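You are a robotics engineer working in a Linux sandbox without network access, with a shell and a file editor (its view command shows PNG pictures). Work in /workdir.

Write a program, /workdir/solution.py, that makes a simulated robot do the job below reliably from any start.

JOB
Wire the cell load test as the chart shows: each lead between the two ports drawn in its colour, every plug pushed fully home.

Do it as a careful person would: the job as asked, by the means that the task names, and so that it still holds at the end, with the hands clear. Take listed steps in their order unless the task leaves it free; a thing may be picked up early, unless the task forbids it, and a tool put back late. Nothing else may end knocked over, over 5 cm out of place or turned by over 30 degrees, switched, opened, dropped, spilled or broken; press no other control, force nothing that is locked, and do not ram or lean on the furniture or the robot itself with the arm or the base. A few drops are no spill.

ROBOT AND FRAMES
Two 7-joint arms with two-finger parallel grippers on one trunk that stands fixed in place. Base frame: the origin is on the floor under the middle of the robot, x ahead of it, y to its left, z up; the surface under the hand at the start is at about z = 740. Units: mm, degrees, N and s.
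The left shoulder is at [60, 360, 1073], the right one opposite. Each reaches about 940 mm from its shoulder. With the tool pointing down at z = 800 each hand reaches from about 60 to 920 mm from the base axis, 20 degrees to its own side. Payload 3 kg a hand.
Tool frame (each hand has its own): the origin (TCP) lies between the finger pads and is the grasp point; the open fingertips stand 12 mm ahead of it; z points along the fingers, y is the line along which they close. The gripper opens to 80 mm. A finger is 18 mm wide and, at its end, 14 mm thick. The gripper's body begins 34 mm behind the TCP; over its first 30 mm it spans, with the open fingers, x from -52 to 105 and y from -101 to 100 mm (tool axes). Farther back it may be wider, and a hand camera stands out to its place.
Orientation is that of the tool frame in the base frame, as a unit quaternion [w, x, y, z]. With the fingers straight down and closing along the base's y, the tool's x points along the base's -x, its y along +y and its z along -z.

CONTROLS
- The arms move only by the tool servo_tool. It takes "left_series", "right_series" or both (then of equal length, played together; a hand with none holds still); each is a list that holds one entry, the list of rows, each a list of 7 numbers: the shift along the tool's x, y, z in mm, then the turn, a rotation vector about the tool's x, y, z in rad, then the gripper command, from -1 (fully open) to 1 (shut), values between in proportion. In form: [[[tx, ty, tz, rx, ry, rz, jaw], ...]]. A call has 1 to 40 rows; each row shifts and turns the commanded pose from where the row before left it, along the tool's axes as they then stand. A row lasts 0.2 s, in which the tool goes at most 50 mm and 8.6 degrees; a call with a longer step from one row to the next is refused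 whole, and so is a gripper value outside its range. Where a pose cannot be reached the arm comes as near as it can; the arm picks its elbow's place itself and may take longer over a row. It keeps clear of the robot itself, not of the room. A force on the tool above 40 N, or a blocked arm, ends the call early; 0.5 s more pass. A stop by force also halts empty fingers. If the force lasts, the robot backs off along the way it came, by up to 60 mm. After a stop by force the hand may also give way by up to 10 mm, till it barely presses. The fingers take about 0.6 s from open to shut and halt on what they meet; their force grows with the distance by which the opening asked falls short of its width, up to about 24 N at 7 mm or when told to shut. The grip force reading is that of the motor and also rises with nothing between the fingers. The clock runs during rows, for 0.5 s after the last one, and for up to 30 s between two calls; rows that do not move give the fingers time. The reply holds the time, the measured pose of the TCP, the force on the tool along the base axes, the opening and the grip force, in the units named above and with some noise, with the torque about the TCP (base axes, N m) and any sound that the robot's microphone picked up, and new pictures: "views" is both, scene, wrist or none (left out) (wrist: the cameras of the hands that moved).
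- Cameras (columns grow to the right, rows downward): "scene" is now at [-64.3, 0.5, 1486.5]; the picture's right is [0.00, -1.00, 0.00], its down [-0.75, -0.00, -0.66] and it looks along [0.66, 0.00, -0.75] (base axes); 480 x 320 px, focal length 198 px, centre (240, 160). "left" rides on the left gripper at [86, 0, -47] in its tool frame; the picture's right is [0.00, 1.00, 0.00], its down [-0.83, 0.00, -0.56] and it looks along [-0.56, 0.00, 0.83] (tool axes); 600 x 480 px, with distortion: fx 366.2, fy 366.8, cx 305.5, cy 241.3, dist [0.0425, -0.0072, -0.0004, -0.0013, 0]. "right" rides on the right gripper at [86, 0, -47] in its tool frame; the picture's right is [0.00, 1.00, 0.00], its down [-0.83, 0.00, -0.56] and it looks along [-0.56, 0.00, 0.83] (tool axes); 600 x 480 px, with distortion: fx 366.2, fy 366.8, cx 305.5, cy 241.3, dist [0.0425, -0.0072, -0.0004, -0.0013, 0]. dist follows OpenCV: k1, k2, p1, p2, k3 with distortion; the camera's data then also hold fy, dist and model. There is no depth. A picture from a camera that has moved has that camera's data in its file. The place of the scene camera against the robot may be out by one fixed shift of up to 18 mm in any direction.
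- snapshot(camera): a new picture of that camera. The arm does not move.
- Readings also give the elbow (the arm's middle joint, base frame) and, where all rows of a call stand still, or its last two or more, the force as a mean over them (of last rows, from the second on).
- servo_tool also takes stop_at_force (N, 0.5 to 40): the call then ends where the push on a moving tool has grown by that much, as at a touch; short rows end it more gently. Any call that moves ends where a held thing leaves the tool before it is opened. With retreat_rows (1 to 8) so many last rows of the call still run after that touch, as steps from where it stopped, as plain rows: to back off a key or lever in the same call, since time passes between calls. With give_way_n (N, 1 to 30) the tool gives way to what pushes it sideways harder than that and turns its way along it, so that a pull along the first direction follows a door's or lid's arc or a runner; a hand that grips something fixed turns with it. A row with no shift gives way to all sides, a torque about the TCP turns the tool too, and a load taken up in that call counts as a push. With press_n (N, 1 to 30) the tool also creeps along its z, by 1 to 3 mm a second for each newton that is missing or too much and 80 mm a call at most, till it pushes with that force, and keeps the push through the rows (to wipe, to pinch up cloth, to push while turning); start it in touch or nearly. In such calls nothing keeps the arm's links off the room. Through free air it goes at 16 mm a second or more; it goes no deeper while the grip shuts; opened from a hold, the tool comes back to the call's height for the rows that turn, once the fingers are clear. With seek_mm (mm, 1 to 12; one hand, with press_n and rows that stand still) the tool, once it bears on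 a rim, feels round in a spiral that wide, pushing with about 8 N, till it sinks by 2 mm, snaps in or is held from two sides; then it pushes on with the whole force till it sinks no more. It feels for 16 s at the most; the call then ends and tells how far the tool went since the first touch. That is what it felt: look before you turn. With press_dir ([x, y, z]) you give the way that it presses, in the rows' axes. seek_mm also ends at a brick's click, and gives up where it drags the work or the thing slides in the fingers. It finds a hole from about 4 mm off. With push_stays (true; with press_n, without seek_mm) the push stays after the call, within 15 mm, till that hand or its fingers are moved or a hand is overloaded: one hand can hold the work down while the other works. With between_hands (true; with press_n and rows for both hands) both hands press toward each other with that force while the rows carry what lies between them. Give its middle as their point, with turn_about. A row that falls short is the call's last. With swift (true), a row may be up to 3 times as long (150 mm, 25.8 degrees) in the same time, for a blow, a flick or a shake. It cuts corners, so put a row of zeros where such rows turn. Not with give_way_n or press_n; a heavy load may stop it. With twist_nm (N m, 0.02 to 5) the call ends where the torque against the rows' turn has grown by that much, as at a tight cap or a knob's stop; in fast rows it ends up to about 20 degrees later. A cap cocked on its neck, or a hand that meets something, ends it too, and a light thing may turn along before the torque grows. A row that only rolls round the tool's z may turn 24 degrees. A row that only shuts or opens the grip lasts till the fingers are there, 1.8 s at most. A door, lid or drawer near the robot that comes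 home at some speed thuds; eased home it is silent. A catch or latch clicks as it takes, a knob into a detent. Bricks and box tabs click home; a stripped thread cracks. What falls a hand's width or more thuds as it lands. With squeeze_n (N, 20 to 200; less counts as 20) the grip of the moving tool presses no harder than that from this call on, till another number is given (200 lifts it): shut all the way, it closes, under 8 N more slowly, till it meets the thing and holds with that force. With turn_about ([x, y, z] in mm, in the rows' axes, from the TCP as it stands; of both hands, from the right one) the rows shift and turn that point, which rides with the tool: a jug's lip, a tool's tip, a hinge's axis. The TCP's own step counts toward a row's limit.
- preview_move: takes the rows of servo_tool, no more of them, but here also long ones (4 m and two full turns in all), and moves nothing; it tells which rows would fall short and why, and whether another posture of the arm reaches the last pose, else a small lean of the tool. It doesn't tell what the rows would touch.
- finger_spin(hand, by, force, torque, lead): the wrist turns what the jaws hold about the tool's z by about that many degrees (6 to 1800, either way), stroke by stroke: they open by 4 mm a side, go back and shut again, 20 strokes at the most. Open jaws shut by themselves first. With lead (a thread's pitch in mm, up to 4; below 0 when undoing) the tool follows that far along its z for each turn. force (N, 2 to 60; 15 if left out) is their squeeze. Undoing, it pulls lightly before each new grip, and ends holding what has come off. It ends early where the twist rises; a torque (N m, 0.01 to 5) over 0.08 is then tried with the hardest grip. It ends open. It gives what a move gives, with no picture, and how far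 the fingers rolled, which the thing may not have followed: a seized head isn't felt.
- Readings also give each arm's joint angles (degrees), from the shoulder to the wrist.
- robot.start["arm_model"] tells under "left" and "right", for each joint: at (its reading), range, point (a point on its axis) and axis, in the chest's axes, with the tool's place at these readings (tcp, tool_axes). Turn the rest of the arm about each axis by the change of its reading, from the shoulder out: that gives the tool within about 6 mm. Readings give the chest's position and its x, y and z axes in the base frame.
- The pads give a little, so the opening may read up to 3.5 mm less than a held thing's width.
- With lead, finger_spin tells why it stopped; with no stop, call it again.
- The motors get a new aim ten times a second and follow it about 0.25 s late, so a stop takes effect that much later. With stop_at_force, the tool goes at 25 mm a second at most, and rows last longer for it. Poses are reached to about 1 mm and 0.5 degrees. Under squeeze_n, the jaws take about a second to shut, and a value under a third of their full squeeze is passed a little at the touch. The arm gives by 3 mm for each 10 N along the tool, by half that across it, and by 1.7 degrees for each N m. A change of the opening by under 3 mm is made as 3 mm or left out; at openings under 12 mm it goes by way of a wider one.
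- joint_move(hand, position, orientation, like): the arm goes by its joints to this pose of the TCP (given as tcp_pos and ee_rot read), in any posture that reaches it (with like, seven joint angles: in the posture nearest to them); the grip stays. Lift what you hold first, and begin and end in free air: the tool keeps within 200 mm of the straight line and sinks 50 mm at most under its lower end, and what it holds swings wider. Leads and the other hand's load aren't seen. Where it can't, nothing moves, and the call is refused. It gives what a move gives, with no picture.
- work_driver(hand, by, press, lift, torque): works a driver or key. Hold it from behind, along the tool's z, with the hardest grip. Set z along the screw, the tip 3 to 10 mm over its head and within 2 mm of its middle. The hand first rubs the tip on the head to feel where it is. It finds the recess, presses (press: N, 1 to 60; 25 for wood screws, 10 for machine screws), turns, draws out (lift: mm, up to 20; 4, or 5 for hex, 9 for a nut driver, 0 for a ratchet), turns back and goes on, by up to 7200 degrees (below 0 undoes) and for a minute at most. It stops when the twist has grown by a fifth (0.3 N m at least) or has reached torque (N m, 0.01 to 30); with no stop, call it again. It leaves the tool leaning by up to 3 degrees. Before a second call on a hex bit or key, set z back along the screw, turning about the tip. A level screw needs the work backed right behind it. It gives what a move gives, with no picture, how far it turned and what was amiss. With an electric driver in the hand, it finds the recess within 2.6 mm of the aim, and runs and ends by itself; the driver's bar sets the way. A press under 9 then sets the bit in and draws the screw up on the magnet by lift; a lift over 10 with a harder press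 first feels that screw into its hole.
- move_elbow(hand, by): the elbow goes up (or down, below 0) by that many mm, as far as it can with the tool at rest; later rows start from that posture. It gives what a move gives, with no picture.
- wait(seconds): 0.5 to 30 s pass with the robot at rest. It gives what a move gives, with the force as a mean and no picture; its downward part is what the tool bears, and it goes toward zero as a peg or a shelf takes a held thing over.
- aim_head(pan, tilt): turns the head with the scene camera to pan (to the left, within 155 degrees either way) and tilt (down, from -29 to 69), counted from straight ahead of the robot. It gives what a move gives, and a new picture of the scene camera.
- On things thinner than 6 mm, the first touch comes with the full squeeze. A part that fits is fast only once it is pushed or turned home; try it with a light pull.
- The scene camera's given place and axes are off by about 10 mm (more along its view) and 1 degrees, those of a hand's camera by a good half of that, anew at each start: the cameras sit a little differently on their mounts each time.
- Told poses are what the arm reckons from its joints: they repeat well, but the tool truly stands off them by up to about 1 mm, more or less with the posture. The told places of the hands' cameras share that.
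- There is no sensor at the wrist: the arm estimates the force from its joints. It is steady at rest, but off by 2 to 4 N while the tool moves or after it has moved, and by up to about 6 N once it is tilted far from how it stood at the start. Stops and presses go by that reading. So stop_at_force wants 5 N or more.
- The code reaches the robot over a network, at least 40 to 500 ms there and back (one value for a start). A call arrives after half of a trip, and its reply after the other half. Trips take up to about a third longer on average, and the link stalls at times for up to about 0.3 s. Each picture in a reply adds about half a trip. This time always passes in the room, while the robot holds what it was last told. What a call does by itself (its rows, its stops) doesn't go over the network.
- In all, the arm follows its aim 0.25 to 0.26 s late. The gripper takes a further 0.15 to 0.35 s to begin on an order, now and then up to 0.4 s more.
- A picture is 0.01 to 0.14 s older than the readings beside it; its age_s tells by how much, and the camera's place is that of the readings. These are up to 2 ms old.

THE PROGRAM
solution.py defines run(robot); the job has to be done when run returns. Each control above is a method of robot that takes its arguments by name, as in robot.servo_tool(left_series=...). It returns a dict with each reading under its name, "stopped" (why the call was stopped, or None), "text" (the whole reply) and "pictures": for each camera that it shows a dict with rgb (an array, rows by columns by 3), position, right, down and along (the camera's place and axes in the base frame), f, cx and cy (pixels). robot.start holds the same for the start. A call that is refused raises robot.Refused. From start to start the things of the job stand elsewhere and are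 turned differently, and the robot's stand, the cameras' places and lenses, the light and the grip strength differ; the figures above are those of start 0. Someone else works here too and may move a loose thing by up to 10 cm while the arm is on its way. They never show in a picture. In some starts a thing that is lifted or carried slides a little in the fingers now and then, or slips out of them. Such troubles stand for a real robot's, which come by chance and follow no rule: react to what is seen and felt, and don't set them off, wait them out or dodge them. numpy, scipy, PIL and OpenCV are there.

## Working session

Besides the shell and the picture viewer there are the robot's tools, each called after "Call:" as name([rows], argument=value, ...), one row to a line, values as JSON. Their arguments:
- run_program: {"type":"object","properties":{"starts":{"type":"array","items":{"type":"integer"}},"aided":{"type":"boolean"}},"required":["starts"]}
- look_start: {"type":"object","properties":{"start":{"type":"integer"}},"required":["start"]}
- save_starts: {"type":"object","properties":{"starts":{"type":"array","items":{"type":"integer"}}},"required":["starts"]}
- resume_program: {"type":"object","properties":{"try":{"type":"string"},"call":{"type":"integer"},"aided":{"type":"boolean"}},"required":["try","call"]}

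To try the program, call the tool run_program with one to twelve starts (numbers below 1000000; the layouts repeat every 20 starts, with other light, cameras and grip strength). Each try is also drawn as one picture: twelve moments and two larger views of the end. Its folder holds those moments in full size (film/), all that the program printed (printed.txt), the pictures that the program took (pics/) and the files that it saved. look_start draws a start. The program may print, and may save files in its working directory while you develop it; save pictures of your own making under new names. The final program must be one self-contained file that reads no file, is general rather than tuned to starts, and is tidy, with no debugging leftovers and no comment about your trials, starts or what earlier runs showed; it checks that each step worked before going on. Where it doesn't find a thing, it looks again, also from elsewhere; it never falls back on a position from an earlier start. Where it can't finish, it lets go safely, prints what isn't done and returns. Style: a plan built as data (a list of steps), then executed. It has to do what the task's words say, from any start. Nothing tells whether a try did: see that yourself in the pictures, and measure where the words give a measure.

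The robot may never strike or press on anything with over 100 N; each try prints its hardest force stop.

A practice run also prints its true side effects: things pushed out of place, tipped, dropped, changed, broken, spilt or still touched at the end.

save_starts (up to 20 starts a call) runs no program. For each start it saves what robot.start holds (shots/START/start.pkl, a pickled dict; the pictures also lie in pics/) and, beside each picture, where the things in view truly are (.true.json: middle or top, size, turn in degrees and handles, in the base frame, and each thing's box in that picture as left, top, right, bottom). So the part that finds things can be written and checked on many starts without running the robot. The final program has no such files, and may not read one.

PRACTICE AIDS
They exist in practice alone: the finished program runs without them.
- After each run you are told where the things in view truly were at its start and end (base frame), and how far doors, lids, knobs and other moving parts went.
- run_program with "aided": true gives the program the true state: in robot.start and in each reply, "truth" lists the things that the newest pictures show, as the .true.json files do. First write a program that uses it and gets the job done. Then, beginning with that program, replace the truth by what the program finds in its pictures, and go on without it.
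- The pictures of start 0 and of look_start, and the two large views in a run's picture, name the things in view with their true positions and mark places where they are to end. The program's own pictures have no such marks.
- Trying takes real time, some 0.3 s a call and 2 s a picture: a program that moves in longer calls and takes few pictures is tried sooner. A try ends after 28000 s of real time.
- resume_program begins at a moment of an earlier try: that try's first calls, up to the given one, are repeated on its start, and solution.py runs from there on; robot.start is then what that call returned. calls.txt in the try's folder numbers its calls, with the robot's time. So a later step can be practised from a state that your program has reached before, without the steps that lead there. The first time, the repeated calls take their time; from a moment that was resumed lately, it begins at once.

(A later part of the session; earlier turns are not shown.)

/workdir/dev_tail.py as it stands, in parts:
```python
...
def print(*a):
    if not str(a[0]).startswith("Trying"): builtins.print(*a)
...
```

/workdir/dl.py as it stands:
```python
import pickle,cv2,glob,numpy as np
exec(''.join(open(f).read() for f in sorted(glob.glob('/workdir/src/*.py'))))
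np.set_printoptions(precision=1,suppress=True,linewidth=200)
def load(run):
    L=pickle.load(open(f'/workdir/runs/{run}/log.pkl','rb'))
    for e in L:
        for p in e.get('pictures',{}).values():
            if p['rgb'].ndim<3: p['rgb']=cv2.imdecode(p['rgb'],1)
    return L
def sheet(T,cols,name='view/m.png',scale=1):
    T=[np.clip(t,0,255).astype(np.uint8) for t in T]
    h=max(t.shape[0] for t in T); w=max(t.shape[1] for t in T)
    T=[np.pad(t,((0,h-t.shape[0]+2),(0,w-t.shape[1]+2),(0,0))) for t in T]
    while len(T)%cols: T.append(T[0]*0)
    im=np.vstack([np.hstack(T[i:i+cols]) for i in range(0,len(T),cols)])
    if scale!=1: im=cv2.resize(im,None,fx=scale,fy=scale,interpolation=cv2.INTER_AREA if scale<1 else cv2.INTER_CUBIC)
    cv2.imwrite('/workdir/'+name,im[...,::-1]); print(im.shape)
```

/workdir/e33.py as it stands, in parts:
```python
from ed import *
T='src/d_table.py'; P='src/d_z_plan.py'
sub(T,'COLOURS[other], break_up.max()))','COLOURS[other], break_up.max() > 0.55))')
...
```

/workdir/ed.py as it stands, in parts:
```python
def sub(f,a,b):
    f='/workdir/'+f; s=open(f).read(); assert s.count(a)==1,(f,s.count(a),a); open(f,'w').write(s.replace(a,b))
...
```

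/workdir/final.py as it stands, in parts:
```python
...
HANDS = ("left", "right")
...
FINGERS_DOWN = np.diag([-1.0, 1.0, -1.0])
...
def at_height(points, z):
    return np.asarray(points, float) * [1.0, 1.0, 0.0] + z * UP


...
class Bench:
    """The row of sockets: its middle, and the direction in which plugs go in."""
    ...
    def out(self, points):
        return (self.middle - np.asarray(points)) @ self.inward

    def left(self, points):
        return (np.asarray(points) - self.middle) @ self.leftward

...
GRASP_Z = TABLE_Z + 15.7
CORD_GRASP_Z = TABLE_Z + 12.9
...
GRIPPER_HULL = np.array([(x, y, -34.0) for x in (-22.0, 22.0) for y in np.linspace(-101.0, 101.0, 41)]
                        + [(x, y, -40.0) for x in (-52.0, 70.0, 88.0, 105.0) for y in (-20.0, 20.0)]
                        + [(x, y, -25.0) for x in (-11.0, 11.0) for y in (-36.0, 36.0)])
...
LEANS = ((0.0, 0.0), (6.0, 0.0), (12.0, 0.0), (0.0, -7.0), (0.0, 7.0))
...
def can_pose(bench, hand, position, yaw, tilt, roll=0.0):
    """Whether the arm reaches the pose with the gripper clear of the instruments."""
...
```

Call:
run_program(starts=[90,91,92,93,94,95,96,97,98,99])

```text
start 90: the program ran to its end; ended at 804 s after 286 calls; force stops 0; side effects: none; picture: runs/031_start90/film.png
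truly, at the start (base frame, mm): yellow test lead middle [468.0, -61.0, 743.0]; yellow test plug middle [588.0, -36.0, 746.0], turned -91.0 degrees; yellow test plug middle [588.0, -88.0, 746.0], turned -91.0 degrees; blue test lead middle [497.0, -232.0, 743.0]; blue test plug middle [618.0, -255.0, 746.0], turned -114.0 degrees; blue test plug middle [597.0, -303.0, 746.0], turned -110.0 degrees; red test lead middle [448.0, 96.0, 743.0]; red test plug middle [569.0, 70.0, 746.0], turned -114.0 degrees; red test plug middle [547.0, 23.0, 746.0], turned -114.0 degrees; green test lead middle [444.0, 253.0, 743.0]; black test lead middle [454.0, -208.0, 744.0]; black test plug middle [556.0, -139.0, 746.0], turned -69.0 degrees; black test plug middle [576.0, -187.0, 746.0], turned -67.0 degrees; orange director element middle [487.0, -406.0, 753.0], turned -87.0 degrees; dipole lid middle [592.0, -405.0, 746.0], turned -82.0 degrees; green director element middle [487.0, -467.0, 753.0], turned -94.0 degrees
truly, at the end (base frame, mm): yellow test lead middle [568.0, 108.0, 751.0]; yellow test plug middle [668.0, 80.0, 766.0], turned -90.0 degrees; blue test lead middle [563.0, 95.0, 754.0]; blue test plug middle [668.0, 40.0, 766.0], turned -90.0 degrees; blue test plug middle [668.0, 156.0, 766.0], turned -90.0 degrees; red test lead middle [551.0, -61.0, 752.0]; red test plug middle [668.0, 0.0, 766.0], turned -90.0 degrees; red test plug middle [669.0, -116.0, 766.0], turned -90.0 degrees; green test lead middle [550.0, -193.0, 752.0]; green test plug middle [669.0, -156.0, 766.0], turned -90.0 degrees; green test plug middle [669.0, -232.0, 766.0], turned -90.0 degrees; black test lead middle [566.0, -156.0, 752.0]; black test plug middle [668.0, -40.0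, 766.0], turned -90.0 degrees; black test plug middle [669.0, -272.0, 766.0], turned -90.0 degrees; orange director element middle [487.0, -406.0, 753.0], turned -87.0 degrees; green director element middle [487.0, -467.0, 753.0], turned -94.0 degrees
All ten plugs are home as the chart shows.

start 91: the program ran to its end; ended at 1098 s after 331 calls; force stops 0; side effects: none; picture: runs/031_start91/film.png
truly, at the start (base frame, mm): yellow test lead middle [532.0, -145.0, 743.0]; yellow test plug middle [651.0, -122.0, 746.0], turned -97.0 degrees; yellow test plug middle [654.0, -174.0, 746.0], turned -89.0 degrees; blue test lead middle [562.0, -401.0, 743.0]; blue test plug middle [684.0, -390.0, 746.0], turned -97.0 degrees; blue test plug middle [678.0, -441.0, 746.0], turned -97.0 degrees; red test lead middle [524.0, -39.0, 744.0]; red test plug middle [646.0, -32.0, 746.0], turned -98.0 degrees; red test plug middle [639.0, -83.0, 746.0], turned -99.0 degrees; green test lead middle [593.0, -37.0, 743.0]; green test plug middle [716.0, -31.0, 746.0], turned -100.0 degrees; green test plug middle [707.0, -82.0, 746.0], turned -100.0 degrees; black test lead middle [502.0, -167.0, 743.0]; black test plug middle [615.0, -219.0, 746.0], turned -130.0 degrees; black test plug middle [581.0, -259.0, 746.0], turned -121.0 degrees; orange director element middle [587.0, -506.0, 753.0], turned -87.0 degrees
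truly, at the end (base frame, mm): yellow test lead middle [659.0, 16.0, 750.0]; yellow test plug middle [768.0, 96.0, 766.0], turned -90.0 degrees; yellow test plug middle [768.0, -20.0, 766.0], turned -87.0 degrees; blue test lead middle [663.0, -4.0, 753.0]; blue test plug middle [768.0, -60.0, 766.0], turned -90.0 degrees; blue test plug middle [768.0, 56.0, 766.0], turned -90.0 degrees; red test lead middle [652.0, -153.0, 750.0]; red test plug middle [768.0, -100.0, 766.0], turned -90.0 degrees; red test plug middle [768.0, -216.0, 766.0], turned -90.0 degrees; green test lead middle [650.0, -294.0, 751.0]; green test plug middle [768.0, -256.0, 766.0], turned -90.0 degrees; green test plug middle [768.0, -332.0, 766.0], turned -90.0 degrees; black test lead middle [707.0, -271.0, 763.0]; black test plug middle [768.0, -372.0, 766.0], turned 90.0 degrees; black test plug middle [768.0, -140.0, 766.0], turned 90.0 degrees; orange director element middle [587.0, -506.0, 753.0], turned -87.0 degrees
All ten plugs are home as the chart shows.

start 92: the program ran to its end; ended at 665 s after 233 calls; force stops 0; side effects: none; picture: runs/031_start92/film.png
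truly, at the start (base frame, mm): yellow test lead middle [482.0, -126.0, 743.0]; yellow test plug middle [605.0, -112.0, 746.0], turned -96.0 degrees; yellow test plug middle [600.0, -164.0, 746.0], turned -96.0 degrees; blue test lead middle [469.0, -304.0, 743.0]; blue test plug middle [586.0, -341.0, 746.0], turned -120.0 degrees; blue test plug middle [560.0, -386.0, 746.0], turned -120.0 degrees; red test lead middle [547.0, -45.0, 743.0]; red test plug middle [669.0, -28.0, 746.0], turned -94.0 degrees; red test plug middle [665.0, -80.0, 746.0], turned -94.0 degrees; green test lead middle [444.0, -4.0, 743.0]; green test plug middle [567.0, 8.0, 746.0], turned -97.0 degrees; green test plug middle [561.0, -44.0, 746.0], turned -97.0 degrees; black test lead middle [495.0, -221.0, 743.0]; black test plug middle [618.0, -213.0, 746.0], turned -99.0 degrees; black test plug middle [611.0, -265.0, 746.0], turned -99.0 degrees; orange director element middle [537.0, -506.0, 753.0], turned -87.0 degrees
truly, at the end (base frame, mm): yellow test lead middle [602.0, 43.0, 750.0]; yellow test plug middle [718.0, 96.0, 766.0], turned -90.0 degrees; yellow test plug middle [718.0, -20.0, 766.0], turned -90.0 degrees; blue test lead middle [613.0, -6.0, 753.0]; blue test plug middle [719.0, -60.0, 766.0], turned -90.0 degrees; blue test plug middle [718.0, 56.0, 766.0], turned -91.0 degrees; red test lead middle [601.0, -159.0, 753.0]; red test plug middle [719.0, -100.0, 766.0], turned -90.0 degrees; red test plug middle [719.0, -216.0, 766.0], turned -90.0 degrees; green test lead middle [600.0, -295.0, 752.0]; green test plug middle [719.0, -256.0, 766.0], turned -90.0 degrees; green test plug middle [719.0, -332.0, 766.0], turned -90.0 degrees; black test lead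 middle [616.0, -256.0, 752.0]; black test plug middle [719.0, -140.0, 766.0], turned -90.0 degrees; black test plug middle [719.0, -372.0, 766.0], turned -90.0 degrees; orange director element middle [537.0, -506.0, 753.0], turned -87.0 degrees
All ten plugs are home as the chart shows.

start 93: the program ran to its end; ended at 728 s after 273 calls; force stops 0; side effects: none; picture: runs/031_start93/film.png
truly, at the start (base frame, mm): yellow test lead middle [497.0, -71.0, 743.0]; yellow test plug middle [618.0, -46.0, 746.0], turned -91.0 degrees; yellow test plug middle [618.0, -98.0, 746.0], turned -91.0 degrees; blue test lead middle [408.0, -305.0, 743.0]; blue test plug middle [511.0, -238.0, 746.0], turned -69.0 degrees; blue test plug middle [529.0, -286.0, 746.0], turned -69.0 degrees; red test lead middle [491.0, 16.0, 743.0]; red test plug middle [602.0, 68.0, 746.0], turned -77.0 degrees; red test plug middle [614.0, 18.0, 746.0], turned -77.0 degrees; green test lead middle [408.0, 142.0, 743.0]; green test plug middle [519.0, 195.0, 746.0], turned -77.0 degrees; green test plug middle [531.0, 144.0, 746.0], turned -77.0 degrees; black test lead middle [503.0, -161.0, 743.0]; black test plug middle [626.0, -173.0, 746.0], turned -108.0 degrees; black test plug middle [610.0, -223.0, 746.0], turned -108.0 degrees; orange director element middle [487.0, -406.0, 753.0], turned -87.0 degrees
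truly, at the end (base frame, mm): yellow test lead middle [553.0, 127.0, 750.0]; yellow test plug middle [668.0, 196.0, 766.0], turned -89.0 degrees; yellow test plug middle [668.0, 80.0, 766.0], turned -90.0 degrees; blue test lead middle [563.0, 100.0, 753.0]; blue test plug middle [668.0, 40.0, 766.0], turned -90.0 degrees; blue test plug middle [668.0, 156.0, 766.0], turned -90.0 degrees; red test lead middle [551.0, -60.0, 751.0]; red test plug middle [668.0, 0.0, 766.0], turned -90.0 degrees; red test plug middle [668.0, -116.0, 766.0], turned -90.0 degrees; green test lead middle [550.0, -189.0, 752.0]; green test plug middle [668.0, -156.0, 766.0], turned -90.0 degrees; green test plug middle [668.0, -232.0, 766.0], turned -90.0 degrees; black test lead middle [565.0, -156.0, 752.0]; black test plug middle [668.0, -40.0, 766.0], turned -90.0 degrees; black test plug middle [668.0, -272.0, 766.0], turned -90.0 degrees; orange director element middle [487.0, -406.0, 753.0], turned -87.0 degrees
All ten plugs are home as the chart shows.

start 94: the program ran to its end; ended at 706 s after 244 calls; force stops 1, the hardest at 40 N; side effects: none; picture: runs/031_start94/film.png
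truly, at the start (base frame, mm): yellow test lead middle [443.0, -113.0, 743.0]; yellow test plug middle [543.0, -42.0, 746.0], turned -67.0 degrees; yellow test plug middle [563.0, -90.0, 746.0], turned -67.0 degrees; blue test lead middle [430.0, -314.0, 743.0]; blue test plug middle [541.0, -262.0, 746.0], turned -77.0 degrees; blue test plug middle [553.0, -313.0, 746.0], turned -77.0 degrees; red test lead middle [441.0, 85.0, 743.0]; red test plug middle [560.0, 56.0, 746.0], turned -116.0 degrees; red test plug middle [538.0, 9.0, 746.0], turned -116.0 degrees; green test lead middle [426.0, 201.0, 743.0]; green test plug middle [545.0, 170.0, 746.0], turned -117.0 degrees; green test plug middle [521.0, 124.0, 746.0], turned -117.0 degrees; black test lead middle [494.0, -216.0, 743.0]; black test plug middle [617.0, -208.0, 746.0], turned -98.0 degrees; black test plug middle [609.0, -260.0, 746.0], turned -98.0 degrees; orange director element middle [487.0, -406.0, 753.0], turned -87.0 degrees
truly, at the end (base frame, mm): yellow test lead middle [551.0, 142.0, 752.0]; yellow test plug middle [668.0, 196.0, 766.0], turned -90.0 degrees; yellow test plug middle [668.0, 80.0, 766.0], turned -90.0 degrees; blue test lead middle [562.0, 93.0, 753.0]; blue test plug middle [668.0, 40.0, 766.0], turned -90.0 degrees; blue test plug middle [668.0, 156.0, 766.0], turned -90.0 degrees; red test lead middle [551.0, -59.0, 752.0]; red test plug middle [668.0, 0.0, 766.0], turned -90.0 degrees; red test plug middle [668.0, -116.0, 766.0], turned -90.0 degrees; green test lead middle [550.0, -195.0, 752.0]; green test plug middle [668.0, -156.0, 766.0], turned -90.0 degrees; green test plug middle [668.0, -232.0, 766.0], turned -90.0 degrees; black test lead middle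 [566.0, -156.0, 752.0]; black test plug middle [668.0, -40.0, 766.0], turned -90.0 degrees; black test plug middle [668.0, -272.0, 766.0], turned -90.0 degrees; orange director element middle [487.0, -406.0, 753.0], turned -87.0 degrees
All ten plugs are home as the chart shows.

start 95: the program ran to its end; ended at 768 s after 258 calls; force stops 0; side effects: none; picture: runs/031_start95/film.png
truly, at the start (base frame, mm): yellow test lead middle [538.0, 1.0, 743.0]; yellow test plug middle [659.0, 25.0, 746.0], turned -91.0 degrees; yellow test plug middle [658.0, -27.0, 746.0], turned -91.0 degrees; blue test lead middle [511.0, -243.0, 743.0]; blue test plug middle [628.0, -206.0, 746.0], turned -85.0 degrees; blue test plug middle [633.0, -258.0, 746.0], turned -85.0 degrees; red test lead middle [454.0, 38.0, 744.0]; red test plug middle [584.0, 53.0, 746.0], turned -95.0 degrees; red test plug middle [561.0, 0.0, 746.0], turned -89.0 degrees; green test lead middle [502.0, 264.0, 743.0]; green test plug middle [625.0, 278.0, 746.0], turned -96.0 degrees; green test plug middle [620.0, 227.0, 746.0], turned -96.0 degrees; black test lead middle [533.0, -115.0, 743.0]; black test plug middle [655.0, -93.0, 746.0], turned -92.0 degrees; black test plug middle [653.0, -145.0, 746.0], turned -92.0 degrees; orange director element middle [537.0, -356.0, 753.0], turned -87.0 degrees
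truly, at the end (base frame, mm): yellow test lead middle [602.0, 198.0, 752.0]; yellow test plug middle [718.0, 130.0, 766.0], turned -90.0 degrees; blue test lead middle [602.0, 146.0, 752.0]; blue test plug middle [718.0, 90.0, 766.0], turned -90.0 degrees; red test lead middle [601.0, -8.0, 752.0]; red test plug middle [718.0, 50.0, 766.0], turned -90.0 degrees; red test plug middle [718.0, -66.0, 766.0], turned -90.0 degrees; green test lead middle [600.0, -139.0, 752.0]; green test plug middle [718.0, -106.0, 766.0], turned -90.0 degrees; green test plug middle [718.0, -182.0, 766.0], turned -90.0 degrees; black test lead middle [616.0, -105.0, 752.0]; black test plug middle [718.0, 10.0, 766.0], turned -90.0 degrees; black test plug middle [718.0, -222.0, 766.0], turned -90.0 degrees; green director element middle [537.0, -417.0, 753.0], turned -94.0 degrees; black dipole element middle [537.0, -479.0, 757.0], turned -88.0 degrees; orange director element middle [537.0, -356.0, 753.0], turned -87.0 degrees
All ten plugs are home as the chart shows.

start 96: the program ran to its end; ended at 871 s after 288 calls; force stops 0; side effects: none; picture: runs/031_start96/film.png
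truly, at the start (base frame, mm): yellow test lead middle [463.0, -21.0, 743.0]; yellow test plug middle [573.0, 35.0, 746.0], turned -76.0 degrees; yellow test plug middle [586.0, -16.0, 746.0], turned -77.0 degrees; blue test lead middle [376.0, -253.0, 743.0]; blue test plug middle [470.0, -174.0, 746.0], turned -62.0 degrees; blue test plug middle [494.0, -220.0, 746.0], turned -62.0 degrees; red test lead middle [423.0, 126.0, 743.0]; red test plug middle [545.0, 144.0, 746.0], turned -94.0 degrees; red test plug middle [541.0, 93.0, 746.0], turned -94.0 degrees; green test lead middle [497.0, 217.0, 743.0]; green test plug middle [613.0, 260.0, 746.0], turned -82.0 degrees; green test plug middle [620.0, 208.0, 746.0], turned -82.0 degrees; black test lead middle [420.0, -74.0, 743.0]; black test plug middle [542.0, -63.0, 746.0], turned -97.0 degrees; black test plug middle [537.0, -115.0, 746.0], turned -98.0 degrees; orange director element middle [487.0, -356.0, 753.0], turned -87.0 degrees
truly, at the end (base frame, mm): yellow test lead middle [552.0, 179.0, 751.0]; yellow test plug middle [668.0, 130.0, 766.0], turned -90.0 degrees; blue test lead middle [562.0, 153.0, 753.0]; blue test plug middle [668.0, 90.0, 766.0], turned -90.0 degrees; red test lead middle [554.0, -22.0, 753.0]; red test plug middle [668.0, 50.0, 766.0], turned -90.0 degrees; red test plug middle [668.0, -66.0, 766.0], turned -90.0 degrees; green test lead middle [552.0, -129.0, 751.0]; green test plug middle [668.0, -106.0, 766.0], turned -90.0 degrees; green test plug middle [668.0, -182.0, 766.0], turned -90.0 degrees; black test lead middle [566.0, -106.0, 753.0]; black test plug middle [668.0, 10.0, 766.0], turned -90.0 degrees; black test plug middle [668.0, -222.0, 766.0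], turned -90.0 degrees; green director element middle [487.0, -417.0, 753.0], turned -94.0 degrees; black dipole element middle [487.0, -479.0, 757.0], turned -88.0 degrees; orange director element middle [487.0, -356.0, 753.0], turned -87.0 degrees
All ten plugs are home as the chart shows.

start 97: the program ran to its end; ended at 846 s after 284 calls; force stops 0; side effects: none; picture: runs/031_start97/film.png
truly, at the start (base frame, mm): yellow test lead middle [566.0, -125.0, 743.0]; yellow test plug middle [673.0, -64.0, 746.0], turned -73.0 degrees; yellow test plug middle [688.0, -114.0, 746.0], turned -73.0 degrees; blue test lead middle [601.0, -400.0, 743.0]; blue test plug middle [691.0, -320.0, 746.0], turned -55.0 degrees; blue test plug middle [721.0, -363.0, 746.0], turned -55.0 degrees; red test lead middle [584.0, -6.0, 743.0]; red test plug middle [698.0, 38.0, 746.0], turned -81.0 degrees; red test plug middle [707.0, -13.0, 746.0], turned -81.0 degrees; green test lead middle [472.0, 8.0, 743.0]; green test plug middle [585.0, 56.0, 746.0], turned -79.0 degrees; green test plug middle [596.0, 5.0, 746.0], turned -79.0 degrees; black test lead middle [570.0, -237.0, 743.0]; black test plug middle [691.0, -214.0, 746.0], turned -91.0 degrees; black test plug middle [689.0, -266.0, 746.0], turned -91.0 degrees; orange director element middle [587.0, -456.0, 753.0], turned -87.0 degrees
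truly, at the end (base frame, mm): yellow test lead middle [651.0, 88.0, 750.0]; yellow test plug middle [768.0, 146.0, 766.0], turned -90.0 degrees; yellow test plug middle [768.0, 30.0, 766.0], turned -90.0 degrees; blue test lead middle [668.0, 31.0, 752.0]; blue test plug middle [768.0, -10.0, 766.0], turned -90.0 degrees; blue test plug middle [768.0, 106.0, 766.0], turned -90.0 degrees; red test lead middle [651.0, -108.0, 753.0]; red test plug middle [768.0, -50.0, 766.0], turned -90.0 degrees; red test plug middle [768.0, -166.0, 766.0], turned -90.0 degrees; green test lead middle [651.0, -230.0, 754.0]; green test plug middle [768.0, -206.0, 766.0], turned -90.0 degrees; green test plug middle [769.0, -282.0, 766.0], turned -90.0 degrees; black test lead middle [671.0, -213.0, 759.0]; black test plug middle [769.0, -90.0, 766.0], turned -90.0 degrees; black test plug middle [768.0, -322.0, 766.0], turned -90.0 degrees; orange director element middle [587.0, -456.0, 753.0], turned -87.0 degrees
All ten plugs are home as the chart shows.

start 98: the program ran to its end; ended at 902 s after 290 calls; force stops 0; side effects: none; picture: runs/031_start98/film.png
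truly, at the start (base frame, mm): yellow test lead middle [426.0, -63.0, 744.0]; yellow test plug middle [544.0, -74.0, 746.0], turned -108.0 degrees; yellow test plug middle [538.0, -120.0, 746.0], turned -107.0 degrees; blue test lead middle [431.0, -337.0, 743.0]; blue test plug middle [541.0, -283.0, 746.0], turned -76.0 degrees; blue test plug middle [554.0, -333.0, 746.0], turned -76.0 degrees; red test lead middle [473.0, -6.0, 744.0]; red test plug middle [589.0, 36.0, 746.0], turned -81.0 degrees; red test plug middle [596.0, -16.0, 746.0], turned -85.0 degrees; green test lead middle [418.0, 152.0, 743.0]; black test lead middle [430.0, -228.0, 743.0]; black test plug middle [535.0, -164.0, 746.0], turned -71.0 degrees; black test plug middle [552.0, -213.0, 746.0], turned -71.0 degrees; orange director element middle [487.0, -456.0, 753.0], turned -87.0 degrees; dipole lid middle [592.0, -455.0, 746.0], turned -82.0 degrees; green director element middle [487.0, -517.0, 753.0], turned -94.0 degrees
truly, at the end (base frame, mm): yellow test lead middle [555.0, 82.0, 764.0]; yellow test plug middle [668.0, 30.0, 766.0], turned 90.0 degrees; blue test lead middle [563.0, 56.0, 751.0]; blue test plug middle [668.0, -10.0, 766.0], turned -90.0 degrees; blue test plug middle [668.0, 106.0, 766.0], turned -90.0 degrees; red test lead middle [558.0, -89.0, 756.0]; red test plug middle [669.0, -166.0, 766.0], turned 90.0 degrees; red test plug middle [668.0, -50.0, 766.0], turned 90.0 degrees; green test lead middle [550.0, -243.0, 752.0]; green test plug middle [669.0, -206.0, 766.0], turned -90.0 degrees; green test plug middle [668.0, -282.0, 766.0], turned -90.0 degrees; black test lead middle [566.0, -206.0, 752.0]; black test plug middle [669.0, -90.0,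 766.0], turned -90.0 degrees; black test plug middle [669.0, -322.0, 766.0], turned -90.0 degrees; orange director element middle [487.0, -456.0, 753.0], turned -87.0 degrees; green director element middle [487.0, -517.0, 753.0], turned -94.0 degrees
All ten plugs are home as the chart shows.

start 99: the program ran to its end; ended at 986 s after 300 calls; force stops 0; side effects: none; picture: runs/031_start99/film.png
truly, at the start (base frame, mm): yellow test lead middle [520.0, -13.0, 743.0]; yellow test plug middle [636.0, -20.0, 746.0], turned -108.0 degrees; yellow test plug middle [635.0, -72.0, 746.0], turned -107.0 degrees; blue test lead middle [559.0, -330.0, 743.0]; blue test plug middle [648.0, -244.0, 746.0], turned -58.0 degrees; blue test plug middle [675.0, -288.0, 746.0], turned -58.0 degrees; red test lead middle [556.0, 46.0, 744.0]; red test plug middle [682.0, 73.0, 746.0], turned -88.0 degrees; red test plug middle [671.0, 21.0, 746.0], turned -91.0 degrees; green test lead middle [585.0, 154.0, 743.0]; green test plug middle [687.0, 224.0, 746.0], turned -68.0 degrees; green test plug middle [707.0, 175.0, 746.0], turned -68.0 degrees; black test lead middle [577.0, -90.0, 743.0]; black test plug middle [699.0, -118.0, 746.0], turned -121.0 degrees; black test plug middle [672.0, -163.0, 746.0], turned -121.0 degrees; orange director element middle [587.0, -406.0, 753.0], turned -87.0 degrees
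truly, at the end (base frame, mm): yellow test lead middle [661.0, 106.0, 753.0]; yellow test plug middle [768.0, 196.0, 766.0], turned -90.0 degrees; yellow test plug middle [768.0, 80.0, 766.0], turned -90.0 degrees; blue test lead middle [662.0, 101.0, 754.0]; blue test plug middle [768.0, 40.0, 766.0], turned -90.0 degrees; blue test plug middle [768.0, 156.0, 766.0], turned -90.0 degrees; red test lead middle [662.0, -26.0, 756.0]; red test plug middle [768.0, 0.0, 766.0], turned 90.0 degrees; red test plug middle [769.0, -116.0, 766.0], turned -90.0 degrees; green test lead middle [650.0, -192.0, 751.0]; green test plug middle [768.0, -156.0, 766.0], turned -90.0 degrees; green test plug middle [769.0, -232.0, 766.0], turned -90.0 degrees; black test lead middle [667.0, -159.0, 750.0]; black test plug middle [768.0, -40.0, 766.0], turned -90.0 degrees; black test plug middle [768.0, -272.0, 766.0], turned -90.0 degrees; orange director element middle [587.0, -406.0, 753.0], turned -87.0 degrees
All ten plugs are home as the chart shows.
```

```bash
cd /workdir; grep -n "passed its" runs/031_*/trace.txt; grep -c TROUBLE runs/031_*/trace.txt; grep TROUBLE runs/031_*/trace.txt | sed 's/.*TROUBLE//' | sort | uniq -c; cat runs/031_start94/trace.txt | grep -v "stands_out\|plan " | cut -c1-150; cat t29.py; cat t28.py
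```

```text
runs/031_start94/trace.txt:19:     # 69 reach_down the force on the tool passed its limit a | None
runs/031_start90/trace.txt:0
runs/031_start91/trace.txt:2
runs/031_start92/trace.txt:0
runs/031_start93/trace.txt:1
runs/031_start94/trace.txt:0
runs/031_start95/trace.txt:0
runs/031_start96/trace.txt:0
runs/031_start97/trace.txt:2
runs/031_start98/trace.txt:0
runs/031_start99/trace.txt:0
      1  something is in the way of the fingers
      1  the black plug did not snap into CELL OUT-
      1  the black plug did not snap into LOAD -
      1  the blue lead was held back
      1  the red lead was held back
[0 t=0] locate_bench
[3 t=1] calibrate right
    mount [-7.1 -6.1  3.9 -0.2 -0.6  0.1] Bench(middle=array([675.6, -38.5, 765.9]), yaw=-0.03853456954853349)
[21 t=26] calibrate left
    mount [ 4.6  0.7 -1.8  0.6  0.1  0.4] Bench(middle=array([674.7, -38.3, 765. ]), yaw=-0.061014519995220645)
[38 t=48] study_chart
[43 t=57] wire
[47 t=61] plug_in black(66,-170,-8) 5
    grasp r along -3.0 tilt 0.0  clutter 0.0  w10.7 
    carried (42,-2,-0) True
     # 56 plug_in the force on the tool changed by as much | None
     # 57 press it sank and bears again, or is held from | None
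    press 24.0 False out 20.8
     # 58 press  | snap
    press 30.0 True out 14.2
[64 t=118] plug_in black(67,-217,-52) 9
     # 69 reach_down the force on the tool passed its limit a | None
    grasp r along -3.0 tilt 12.0  clutter 0.0  w11.1 
    carried (41,-234,-0) True
     # 74 press it sank and bears again, or is held from | None
    press 24.0 False out 19.8
     # 75 press  | snap
    press 30.0 True out 13.7
[81 t=163] plug_in green(161,166,-27) 8
    grasp r along -3.0 tilt 0.0  clutter 0.0  w10.7 
    carried (41,-194,-0) True
     # 90 plug_in the force on the tool changed by as much | None
     # 91 press it sank and bears again, or is held from | snap
    press 24.0 True out 14.8
    press 22.0 True out 14.4
[98 t=231] plug_in green(141,127,72) 7
    grasp r along -3.0 tilt 0.0  clutter 0.0  w10.7 
    carried (42,-118,-0) True
     # 107 plug_in the force on the tool changed by as much | None
     # 108 press it sank and bears again, or is held from | None
    press 24.0 False out 18.3
     # 109 press  | snap
    press 30.0 True out 13.3
[115 t=294] draw yellow(118,-56,21)
[128 t=323] plug_in yellow(140,-8,23) 0
    grasp l along -3.0 tilt 0.0  clutter 0.0  w10.7 
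    carried (43,234,-0) True
     # 137 plug_in the force on the tool changed by as much | None
     # 138 press it sank and bears again, or is held from | snap
    press 24.0 True out 17.1
    press 22.0 True out 16.6
[145 t=379] plug_in yellow(160,-50,-76) 2
    grasp r along -3.0 tilt 0.0  clutter 0.0  w10.7 back8
    carried (42,118,-0) True
     # 155 plug_in the force on the tool changed by as much | None
     # 156 press it sank and bears again, or is held from | snap
    press 24.0 True out 16.4
    press 22.0 True out 16.1
[163 t=448] plug_in red(143,49,-25) 6
    grasp l along -3.0 tilt 0.0  clutter 0.1  w11.1 
    carried (43,-78,-0) True
     # 172 plug_in the force on the tool changed by as much | None
     # 173 press it sank and bears again, or is held from | snap
    press 24.0 True out 17.0
    press 22.0 True out 16.7
[180 t=505] plug_in red(108,93,55) 4
    grasp l along -3.0 tilt 0.0  clutter 0.0  w10.7 
    carried (43,38,-0) True
     # 190 press it sank and bears again, or is held from | snap
    press 24.0 True out 15.1
    press 22.0 True out 14.6
[197 t=550] plug_in blue(142,-226,13) 3
    grasp r along -3.0 tilt 0.0  clutter 0.0  w11.1 
    carried (42,78,-0) True
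     # 206 plug_in the force on the tool changed by as much | None
     # 207 press it sank and bears again, or is held from | None
    press 24.0 False out 20.9
     # 208 press  | snap
    press 30.0 True out 15.2
[214 t=614] plug_in blue(119,-235,-77) 1
    grasp r along -3.0 tilt 6.0  clutter 0.0  w11.1 
    carried (42,194,-0) True
     # 223 plug_in the force on the tool changed by as much | None
     # 224 press it sank and bears again, or is held from | None
    press 24.0 False out 21.3
     # 225 press  | snap
    press 30.0 True out 13.9
real 370
import pickle,sys,numpy as np
np.set_printoptions(precision=1,suppress=True,linewidth=200)
for a in sys.argv[1:]:
    run,n0,n1=a.split(':'); L=pickle.load(open(f'runs/{run}/log.pkl','rb')); tb=[e for e in L if e['tag']=='table'][0]; L=[e for e in L if e['tag']!='table']
    print(a)
    for i,e in enumerate(L):
        if int(n0)<=e['n']<=int(n1) and e['ctl']=='servo_tool':
            p=[x for x in L[:i] if x['ctl']=='servo_tool'][-1]
            h=min(('left','right'),key=lambda h:e[h+'_tcp_pos'][2]); m=tb['rows'][h][0]; t=np.array(e[h+'_tcp_pos'])
            print(e['n'],e['tag'][:8],h[0],np.array([m[0]-t[0],t[1]-m[1],t[2]-740]),np.array(e[h+'_contact_force']).round(),e[h+'_grip_width'],e[h+'_grip_force'],(e['stopped'] or '').split('): ')[-1][:25],e.get('heard') or '')
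from dl import *
import sys
T=[]
for a in sys.argv[1:]:
    run,_,sel=a.partition(':'); L=load(run)
    for n in map(int,sel.split(',')):
        e=next(e for e in L if e.get('pictures') and e['n']>=n)
        im=np.ascontiguousarray(list(e['pictures'].values())[0]['rgb']).copy(); cv2.putText(im,f"{run[-2:]}:{e['n']} {e['tag']}",(5,30),0,.9,(255,255,255),2); T.append(im)
sheet(T,min(len(T),4),scale=.62 if len(T)>2 else .9)
```

```bash
cd /workdir && python3 t29.py 031_start94:62:74 028_start74:66:73; python3 t28.py 031_start94:67; grep -n "passed its" runs/0[12]*_*/trace.txt | cut -c1-120 | tail -40
```

```text
031_start94:62:74
62 survey l [162.8 134.8 275.8] [ 1. -0.  1.] 79.9 0.0  
65 pick_up r [ 163.  -134.5  276.7] [ 1. -1.  0.] 79.9 0.1  
66 pick_up r [  70.6 -215.3   81. ] [0. 0. 1.] 17.4 0.0  
68 reach_do r [  67.8 -215.5   44.9] [ 1. -0. -0.] 17.4 0.1  
69 reach_do r [  67.6 -215.6   16.6] [ 0. -0. -1.] 17.4 0.1 the force on the tool pas 
70 pick_up r [  67.9 -215.8   16.9] [ 0. -1. -0.] 11.1 27.2  
71 carry r [  45.3 -233.7   46.9] [ 1.  1. -0.] 11.1 26.7  
72 plug_in r [  45.1 -234.3   36.1] [ 1. -1.  0.] 11.1 27.4  
73 plug_in r [  21.6 -233.7   35.8] [-9.  1.  2.] 11.1 27.2  
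74 press r [  20.  -233.4   37.6] [ 0. -0. -1.] 11.1 27.4 it sank and bears again,  
028_start74:66:73
66 pick_up r [  70.1 -216.8   80.8] [-1.  0. -1.] 17.1 0.1  
68 reach_do r [  67.  -215.5   45.9] [ 1. -0. -0.] 17.1 0.0  
69 reach_do r [  68.5 -215.1   15.8] [-2. -0.  2.] 17.1 0.1 the force on the tool pas 
70 let_go r [  68.5 -215.2   15.8] [ 0.  0. -1.] 21.2 0.1  
71 let_go r [  68.7 -214.9  170.4] [ 0. -0. -1.] 21.2 0.0  
72 survey r [ 162.7 -134.2  276.1] [ 0. -2. -1.] 80.0 0.0  
73 survey l [163.1 135.  275.4] [ 1. -1.  0.] 80.0 0.1  
(434, 542, 3)
runs/012_start13/trace.txt:7:     # 36 do the force on the tool passed its limit a | None
runs/017_start11/trace.txt:44:     # 83 survey the force on the tool passed its limit a | None
runs/017_start11/trace.txt:45:     # 87 survey the force on the tool passed its limit a | None
runs/017_start11/trace.txt:46:     # 91 survey the force on the tool passed its limit a | None
runs/017_start11/trace.txt:50:     # 96 pick_up the force on the tool passed its limit a | None
runs/017_start11/trace.txt:51:     # 98 reach_down the force on the tool passed its limit a | None
runs/017_start11/trace.txt:53:     # 100 let_go the force on the tool passed its limit a | None
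runs/017_start11/trace.txt:54:     # 101 survey the force on the tool passed its limit a | None
runs/017_start11/trace.txt:55:     # 105 survey the force on the tool passed its limit a | None
runs/017_start11/trace.txt:56:     # 109 survey the force on the tool passed its limit a | None
runs/017_start11/trace.txt:60:     # 116 reach_down the force on the tool passed its limit a | None
runs/017_start11/trace.txt:62:     # 119 survey the force on the tool passed its limit a | None
runs/017_start11/trace.txt:63:     # 123 survey the force on the tool passed its limit a | None
runs/021_start44/trace.txt:86:     # 217 reach_down the force on the tool passed its limit a | None
runs/023_start59/trace.txt:16:     # 60 let_go the force on the tool passed its limit a | None
runs/026_start65/trace.txt:29:     # 61 survey the force on the tool passed its limit a | None
runs/028_start74/trace.txt:18:     # 69 reach_down the force on the tool passed its limit a | None
```

View /workdir/view/m.png

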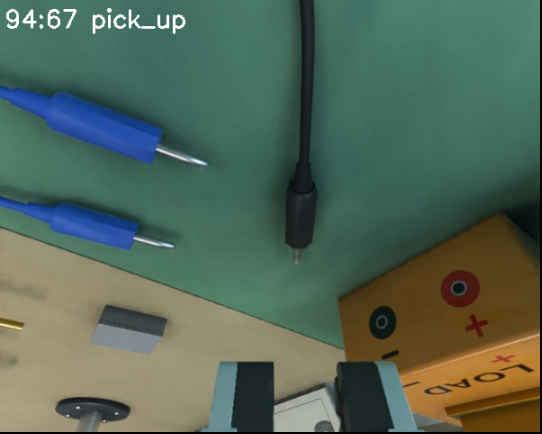

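```bash
cd /workdir && cat dl.py && python3 t29.py 021_start44:213:220 && cat > t46.py <<'E'
import pickle,glob,sys,numpy as np
from final import *
np.set_printoptions(precision=1,suppress=True,linewidth=200)
dense=np.array([(x,y,-34.0) for x in np.linspace(-22,22,23) for y in np.linspace(-101,101,102)])
rows=[]
for f in sorted(glob.glob('runs/0[23]*_start*/log.pkl')):
    L=pickle.load(open(f,'rb')); tb=[e for e in L if e['tag']=='table']
    if not tb or 'rows' not in tb[0]: continue
    tb=tb[0]; L=[e for e in L if e['tag']!='table' and e['ctl']=='servo_tool']
    for e in L:
        if e['tag']!='reach_down': continue
        h=min(HANDS,key=lambda h:e[h+'_tcp_pos'][2]); p=np.array(e[h+'_tcp_pos'])
        if p[2]>762: continue
        w,x,y,z=e[h+'_ee_rot']; ax=Rotation.from_quat([x,y,z,w]).as_matrix(); b=Bench(*tb['rows'][h])
        H=p+dense@ax.T; o,l=b.out(H),b.left(H); m=o<0
        if m.any():
            i=np.flatnonzero(m)[H[m,2].argmin()]
            rows.append((H[i,2]-740,f[5:16],e['n'],h[0],o[i],l[i],o.min(),(e['stopped'] or '').split('): ')[-1][:32]))
for r in sorted(rows)[:40]: print('z %.1f %s #%d %s out %.1f left %.0f deepest %.0f %s'%r)
E
python3 t46.py
```

```text
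import pickle,cv2,glob,numpy as np
exec(''.join(open(f).read() for f in sorted(glob.glob('/workdir/src/*.py'))))
np.set_printoptions(precision=1,suppress=True,linewidth=200)
def load(run):
    L=pickle.load(open(f'/workdir/runs/{run}/log.pkl','rb'))
    for e in L:
        for p in e.get('pictures',{}).values():
            if p['rgb'].ndim<3: p['rgb']=cv2.imdecode(p['rgb'],1)
    return L
def sheet(T,cols,name='view/m.png',scale=1):
    T=[np.clip(t,0,255).astype(np.uint8) for t in T]
    h=max(t.shape[0] for t in T); w=max(t.shape[1] for t in T)
    T=[np.pad(t,((0,h-t.shape[0]+2),(0,w-t.shape[1]+2),(0,0))) for t in T]
    while len(T)%cols: T.append(T[0]*0)
    im=np.vstack([np.hstack(T[i:i+cols]) for i in range(0,len(T),cols)])
    if scale!=1: im=cv2.resize(im,None,fx=scale,fy=scale,interpolation=cv2.INTER_AREA if scale<1 else cv2.INTER_CUBIC)
    cv2.imwrite('/workdir/'+name,im[...,::-1]); print(im.shape)
021_start44:213:220
213 pick_up r [ 159.4 -137.   276.3] [-0. -0. -1.] 80.0 0.1  
214 pick_up r [  33.4 -195.    79.6] [2. 1. 1.] 16.6 0.1  
216 reach_do r [  32.6 -196.3   46.3] [0. 0. 1.] 16.6 0.0  
217 reach_do r [  32.6 -196.2   20.3] [1. 0. 2.] 16.6 0.0 the force on the tool pas 
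218 let_go r [  32.8 -196.2   20.4] [1. 0. 1.] 20.7 0.0  
219 let_go r [  32.1 -195.8  169.5] [0. 1. 1.] 20.7 0.2  
220 survey r [ 160.7 -137.2  276.3] [ 1.  1. -1.] 80.0 0.1  
z 47.3 023_start54 #71 r out -0.0 left -138 deepest -20 
z 47.6 028_start74 #80 r out -0.2 left -140 deepest -20 
z 47.9 021_start46 #78 r out -0.1 left 96 deepest -6 
z 47.9 028_start74 #69 r out -1.0 left -140 deepest -19 the force on the tool passed its
z 48.1 031_start94 #69 r out -0.9 left -140 deepest -20 the force on the tool passed its
z 48.3 028_start77 #230 r out -0.0 left -169 deepest -14 
z 48.6 030_start81 #121 r out -0.3 left 103 deepest -10 
z 48.8 020_start26 #119 r out -0.0 left 101 deepest -4 
z 48.9 020_start31 #185 r out -0.2 left 99 deepest -5 
z 48.9 021_start45 #129 r out -1.3 left -77 deepest -18 
z 49.0 021_start41 #185 l out -0.8 left 42 deepest -25 
z 49.0 030_start86 #103 r out -0.1 left 101 deepest -5 
z 49.1 030_start85 #228 r out -13.7 left -288 deepest -14 
z 49.3 021_start41 #174 l out -0.1 left 41 deepest -25 
z 49.4 020_start26 #352 r out -0.4 left -181 deepest -9 
z 49.6 025_start66 #103 r out -0.3 left 100 deepest -4 
z 49.7 025_start64 #137 r out -0.2 left -101 deepest -14 
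z 49.8 025_start61 #103 l out -0.9 left 46 deepest -16 
z 49.9 021_start41 #69 r out -0.0 left -102 deepest -29 
z 50.0 021_start41 #80 r out -1.1 left -102 deepest -30 the force on the tool changed by
z 50.1 023_start52 #157 r out -0.3 left 36 deepest -11 
z 50.2 021_start44 #217 r out -0.0 left -98 deepest -32 the force on the tool passed its
z 50.4 025_start61 #121 r out -0.8 left 105 deepest -8 
z 50.4 021_start44 #206 r out -0.6 left -98 deepest -31 
z 50.5 030_start81 #103 l out -0.6 left 46 deepest -19 
z 50.8 025_start65 #255 r out -0.6 left -227 deepest -5 
z 50.9 021_start46 #137 r out -0.9 left 154 deepest -11 
z 51.2 020_start32 #318 r out -0.4 left 25 deepest -17 
z 51.6 030_start80 #69 l out -0.3 left 59 deepest -7 
z 51.7 025_start65 #138 l out -0.2 left 108 deepest -2 
z 51.9 021_start40 #69 l out -0.6 left 61 deepest -8 
z 52.1 023_start53 #140 r out -1.3 left -109 deepest -8 
z 52.1 025_start66 #278 r out -0.4 left -195 deepest -5 
z 52.2 025_start60 #69 l out -1.1 left 62 deepest -4 
z 52.2 028_start73 #103 l out -0.3 left 38 deepest -4 
z 52.2 026_start65 #119 l out -0.6 left 84 deepest -44 
z 52.2 020_start32 #182 r out -0.9 left 27 deepest -7 
z 52.3 023_start59 #189 l out -0.2 left 11 deepest -3 
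z 52.5 031_start92 #173 r out -0.2 left 25 deepest -6 
z 52.6 028_start73 #138 r out -0.8 left -109 deepest -8 
```

```bash
cd /workdir && python3 - <<'E'
from ed import sub
sub('src/d_table.py','''                        + [(x, y, -40.0) for x in (-52.0''','''                        + [(x, y, -34.0) for x in np.linspace(-22.0, 22.0, 11) for y in (-101.0, 101.0)]
                        + [(x, y, -40.0) for x in (-52.0''')
E
sh mk.sh; cat > t47.py <<'E'
import pickle,glob,sys,numpy as np
import final
from final import *
np.set_printoptions(precision=1,suppress=True,linewidth=200)
new=final.GRIPPER_HULL; old=np.r_[new[:82],new[104:]]
n=0
for f in sorted(glob.glob('runs/0[23]*_start*/log.pkl')):
    L=pickle.load(open(f,'rb')); tb=[e for e in L if e['tag']=='table']
    if not tb or 'rows' not in tb[0]: continue
    tb=tb[0]; L=[e for e in L if e['tag']!='table' and e['ctl']=='servo_tool']
    for e in L:
        if e['tag']!='reach_down': continue
        h=min(HANDS,key=lambda h:e[h+'_tcp_pos'][2]); p=np.array(e[h+'_tcp_pos'])
        if p[2]>762: continue
        n+=1
        w,x,y,z=e[h+'_ee_rot']; ax=Rotation.from_quat([x,y,z,w]).as_matrix(); b=Bench(*tb['bench'])
        yaw,t,r=Rotation.from_matrix(ax@FINGERS_DOWN).as_euler('ZYX',degrees=True); t=-t
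        p=at_height(p,GRASP_Z if p[2]>754.5 else CORD_GRASP_Z)
        lean=min(LEANS,key=lambda l:abs(l[0]-t)+abs(l[1]-r))
        final.GRIPPER_HULL=old; a=can_pose(b,h,p,yaw,*lean)
        final.GRIPPER_HULL=new; c=can_pose(b,h,p,yaw,*lean)
        if a and not c: print(f[5:16],e['n'],h[0],'out %.0f left %.0f yaw %.0f'%(b.out(p),b.left(p),yaw),lean,'->',[l for l in LEANS if can_pose(b,h,p,yaw,*l)])
print(n)
E
python3 t47.py
```

```text
020_start26 119 r out 97 left 127 yaw 78 (12.0, 0.0) -> [(0.0, -7.0)]
020_start26 352 r out 90 left -227 yaw -70 (12.0, 0.0) -> [(0.0, 7.0)]
020_start31 185 r out 97 left 128 yaw 80 (12.0, 0.0) -> [(0.0, -7.0)]
020_start32 182 r out 68 left 101 yaw 39 (12.0, 0.0) -> [(0.0, -7.0)]
020_start32 318 r out 25 left -74 yaw -16 (12.0, 0.0) -> []
021_start40 69 l out 82 left 119 yaw 53 (12.0, 0.0) -> [(0.0, -7.0)]
021_start41 174 l out 51 left 130 yaw 41 (12.0, 0.0) -> [(0.0, -7.0)]
021_start41 185 l out 52 left 130 yaw 41 (12.0, 0.0) -> [(0.0, -7.0)]
021_start46 78 r out 96 left 131 yaw 77 (12.0, 0.0) -> [(0.0, -7.0)]
021_start46 137 r out 69 left 83 yaw -43 (12.0, 0.0) -> [(0.0, 7.0)]
023_start52 157 r out 70 left 108 yaw 45 (12.0, 0.0) -> [(0.0, -7.0)]
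023_start53 140 r out 71 left -180 yaw -43 (12.0, 0.0) -> [(0.0, 7.0)]
023_start54 71 r out 68 left -215 yaw -53 (12.0, 0.0) -> [(0.0, 7.0)]
023_start59 225 r out 97 left -228 yaw -69 (12.0, 0.0) -> [(0.0, 7.0)]
025_start61 103 l out 52 left 132 yaw 34 (12.0, 0.0) -> [(0.0, -7.0)]
025_start61 121 r out 89 left 154 yaw 60 (12.0, 0.0) -> [(0.0, -7.0)]
025_start64 137 r out 56 left -183 yaw -36 (12.0, 0.0) -> [(0.0, 7.0)]
025_start65 138 l out 100 left 122 yaw 77 (12.0, 0.0) -> [(0.0, -7.0)]
025_start65 255 r out 92 left -268 yaw -63 (12.0, 0.0) -> [(0.0, 7.0)]
025_start66 103 r out 97 left 127 yaw 76 (12.0, 0.0) -> [(0.0, -7.0)]
025_start66 278 r out 95 left -229 yaw -71 (12.0, 0.0) -> [(0.0, 7.0)]
028_start73 138 r out 69 left -180 yaw -42 (12.0, 0.0) -> [(0.0, 7.0)]
028_start74 69 r out 69 left -216 yaw -51 (12.0, 0.0) -> [(0.0, 7.0)]
028_start74 80 r out 68 left -217 yaw -51 (12.0, 0.0) -> [(0.0, 7.0)]
028_start77 230 r out 81 left -230 yaw -61 (12.0, 0.0) -> [(0.0, 7.0)]
028_start79 237 r out 96 left -228 yaw -68 (12.0, 0.0) -> [(0.0, 7.0)]
030_start80 69 l out 82 left 117 yaw 53 (12.0, 0.0) -> [(0.0, -7.0)]
030_start81 103 l out 53 left 132 yaw 37 (12.0, 0.0) -> [(0.0, -7.0)]
030_start81 121 r out 88 left 155 yaw 63 (12.0, 0.0) -> [(0.0, -7.0)]
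030_start85 137 l out 100 left 120 yaw 77 (12.0, 0.0) -> [(0.0, -7.0)]
030_start86 103 r out 96 left 132 yaw 76 (12.0, 0.0) -> [(0.0, -7.0)]
031_start92 173 r out 68 left 100 yaw 38 (12.0, 0.0) -> [(0.0, -7.0)]
031_start93 104 l out 78 left 103 yaw 46 (12.0, 0.0) -> [(0.0, -7.0)]
031_start94 69 r out 66 left -216 yaw -52 (12.0, 0.0) -> [(0.0, 7.0)]
951
```

```bash
cd /workdir && python3 - <<'E'
import glob,re
from collections import Counter
C=Counter()
for f in sorted(glob.glob('runs/0[23]*_start*/trace.txt')):
    blocks=re.split(r'\n(?=\[)',open(f).read())
    for b in blocks:
        if 'plug_in' in b.split('\n')[0] and ' grasp ' in b:
            k='roll' if ' roll' in b else 'tilt12' if 'tilt 12' in b else 'other'
            t=re.search(r'TROUBLE (.*)',b); n=len(re.findall('press 24',b))
            C[k,re.sub('red|yellow|green|blue|black|into .*','',t.group(1)) if t else 'ok' if n<2 else 'ok2']+=1
for k in sorted(C): print(k,C[k])
E
```

```text
('other', 'ok') 603
('other', 'ok2') 7
('other', 'the  lead was held back') 2
('other', 'the  plug did not snap ') 15
('roll', 'ok') 25
('roll', 'ok2') 2
('roll', 'the  lead was held back') 1
('tilt12', 'ok') 56
('tilt12', 'the  lead was held back') 1
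('tilt12', 'the  plug did not snap ') 1
```

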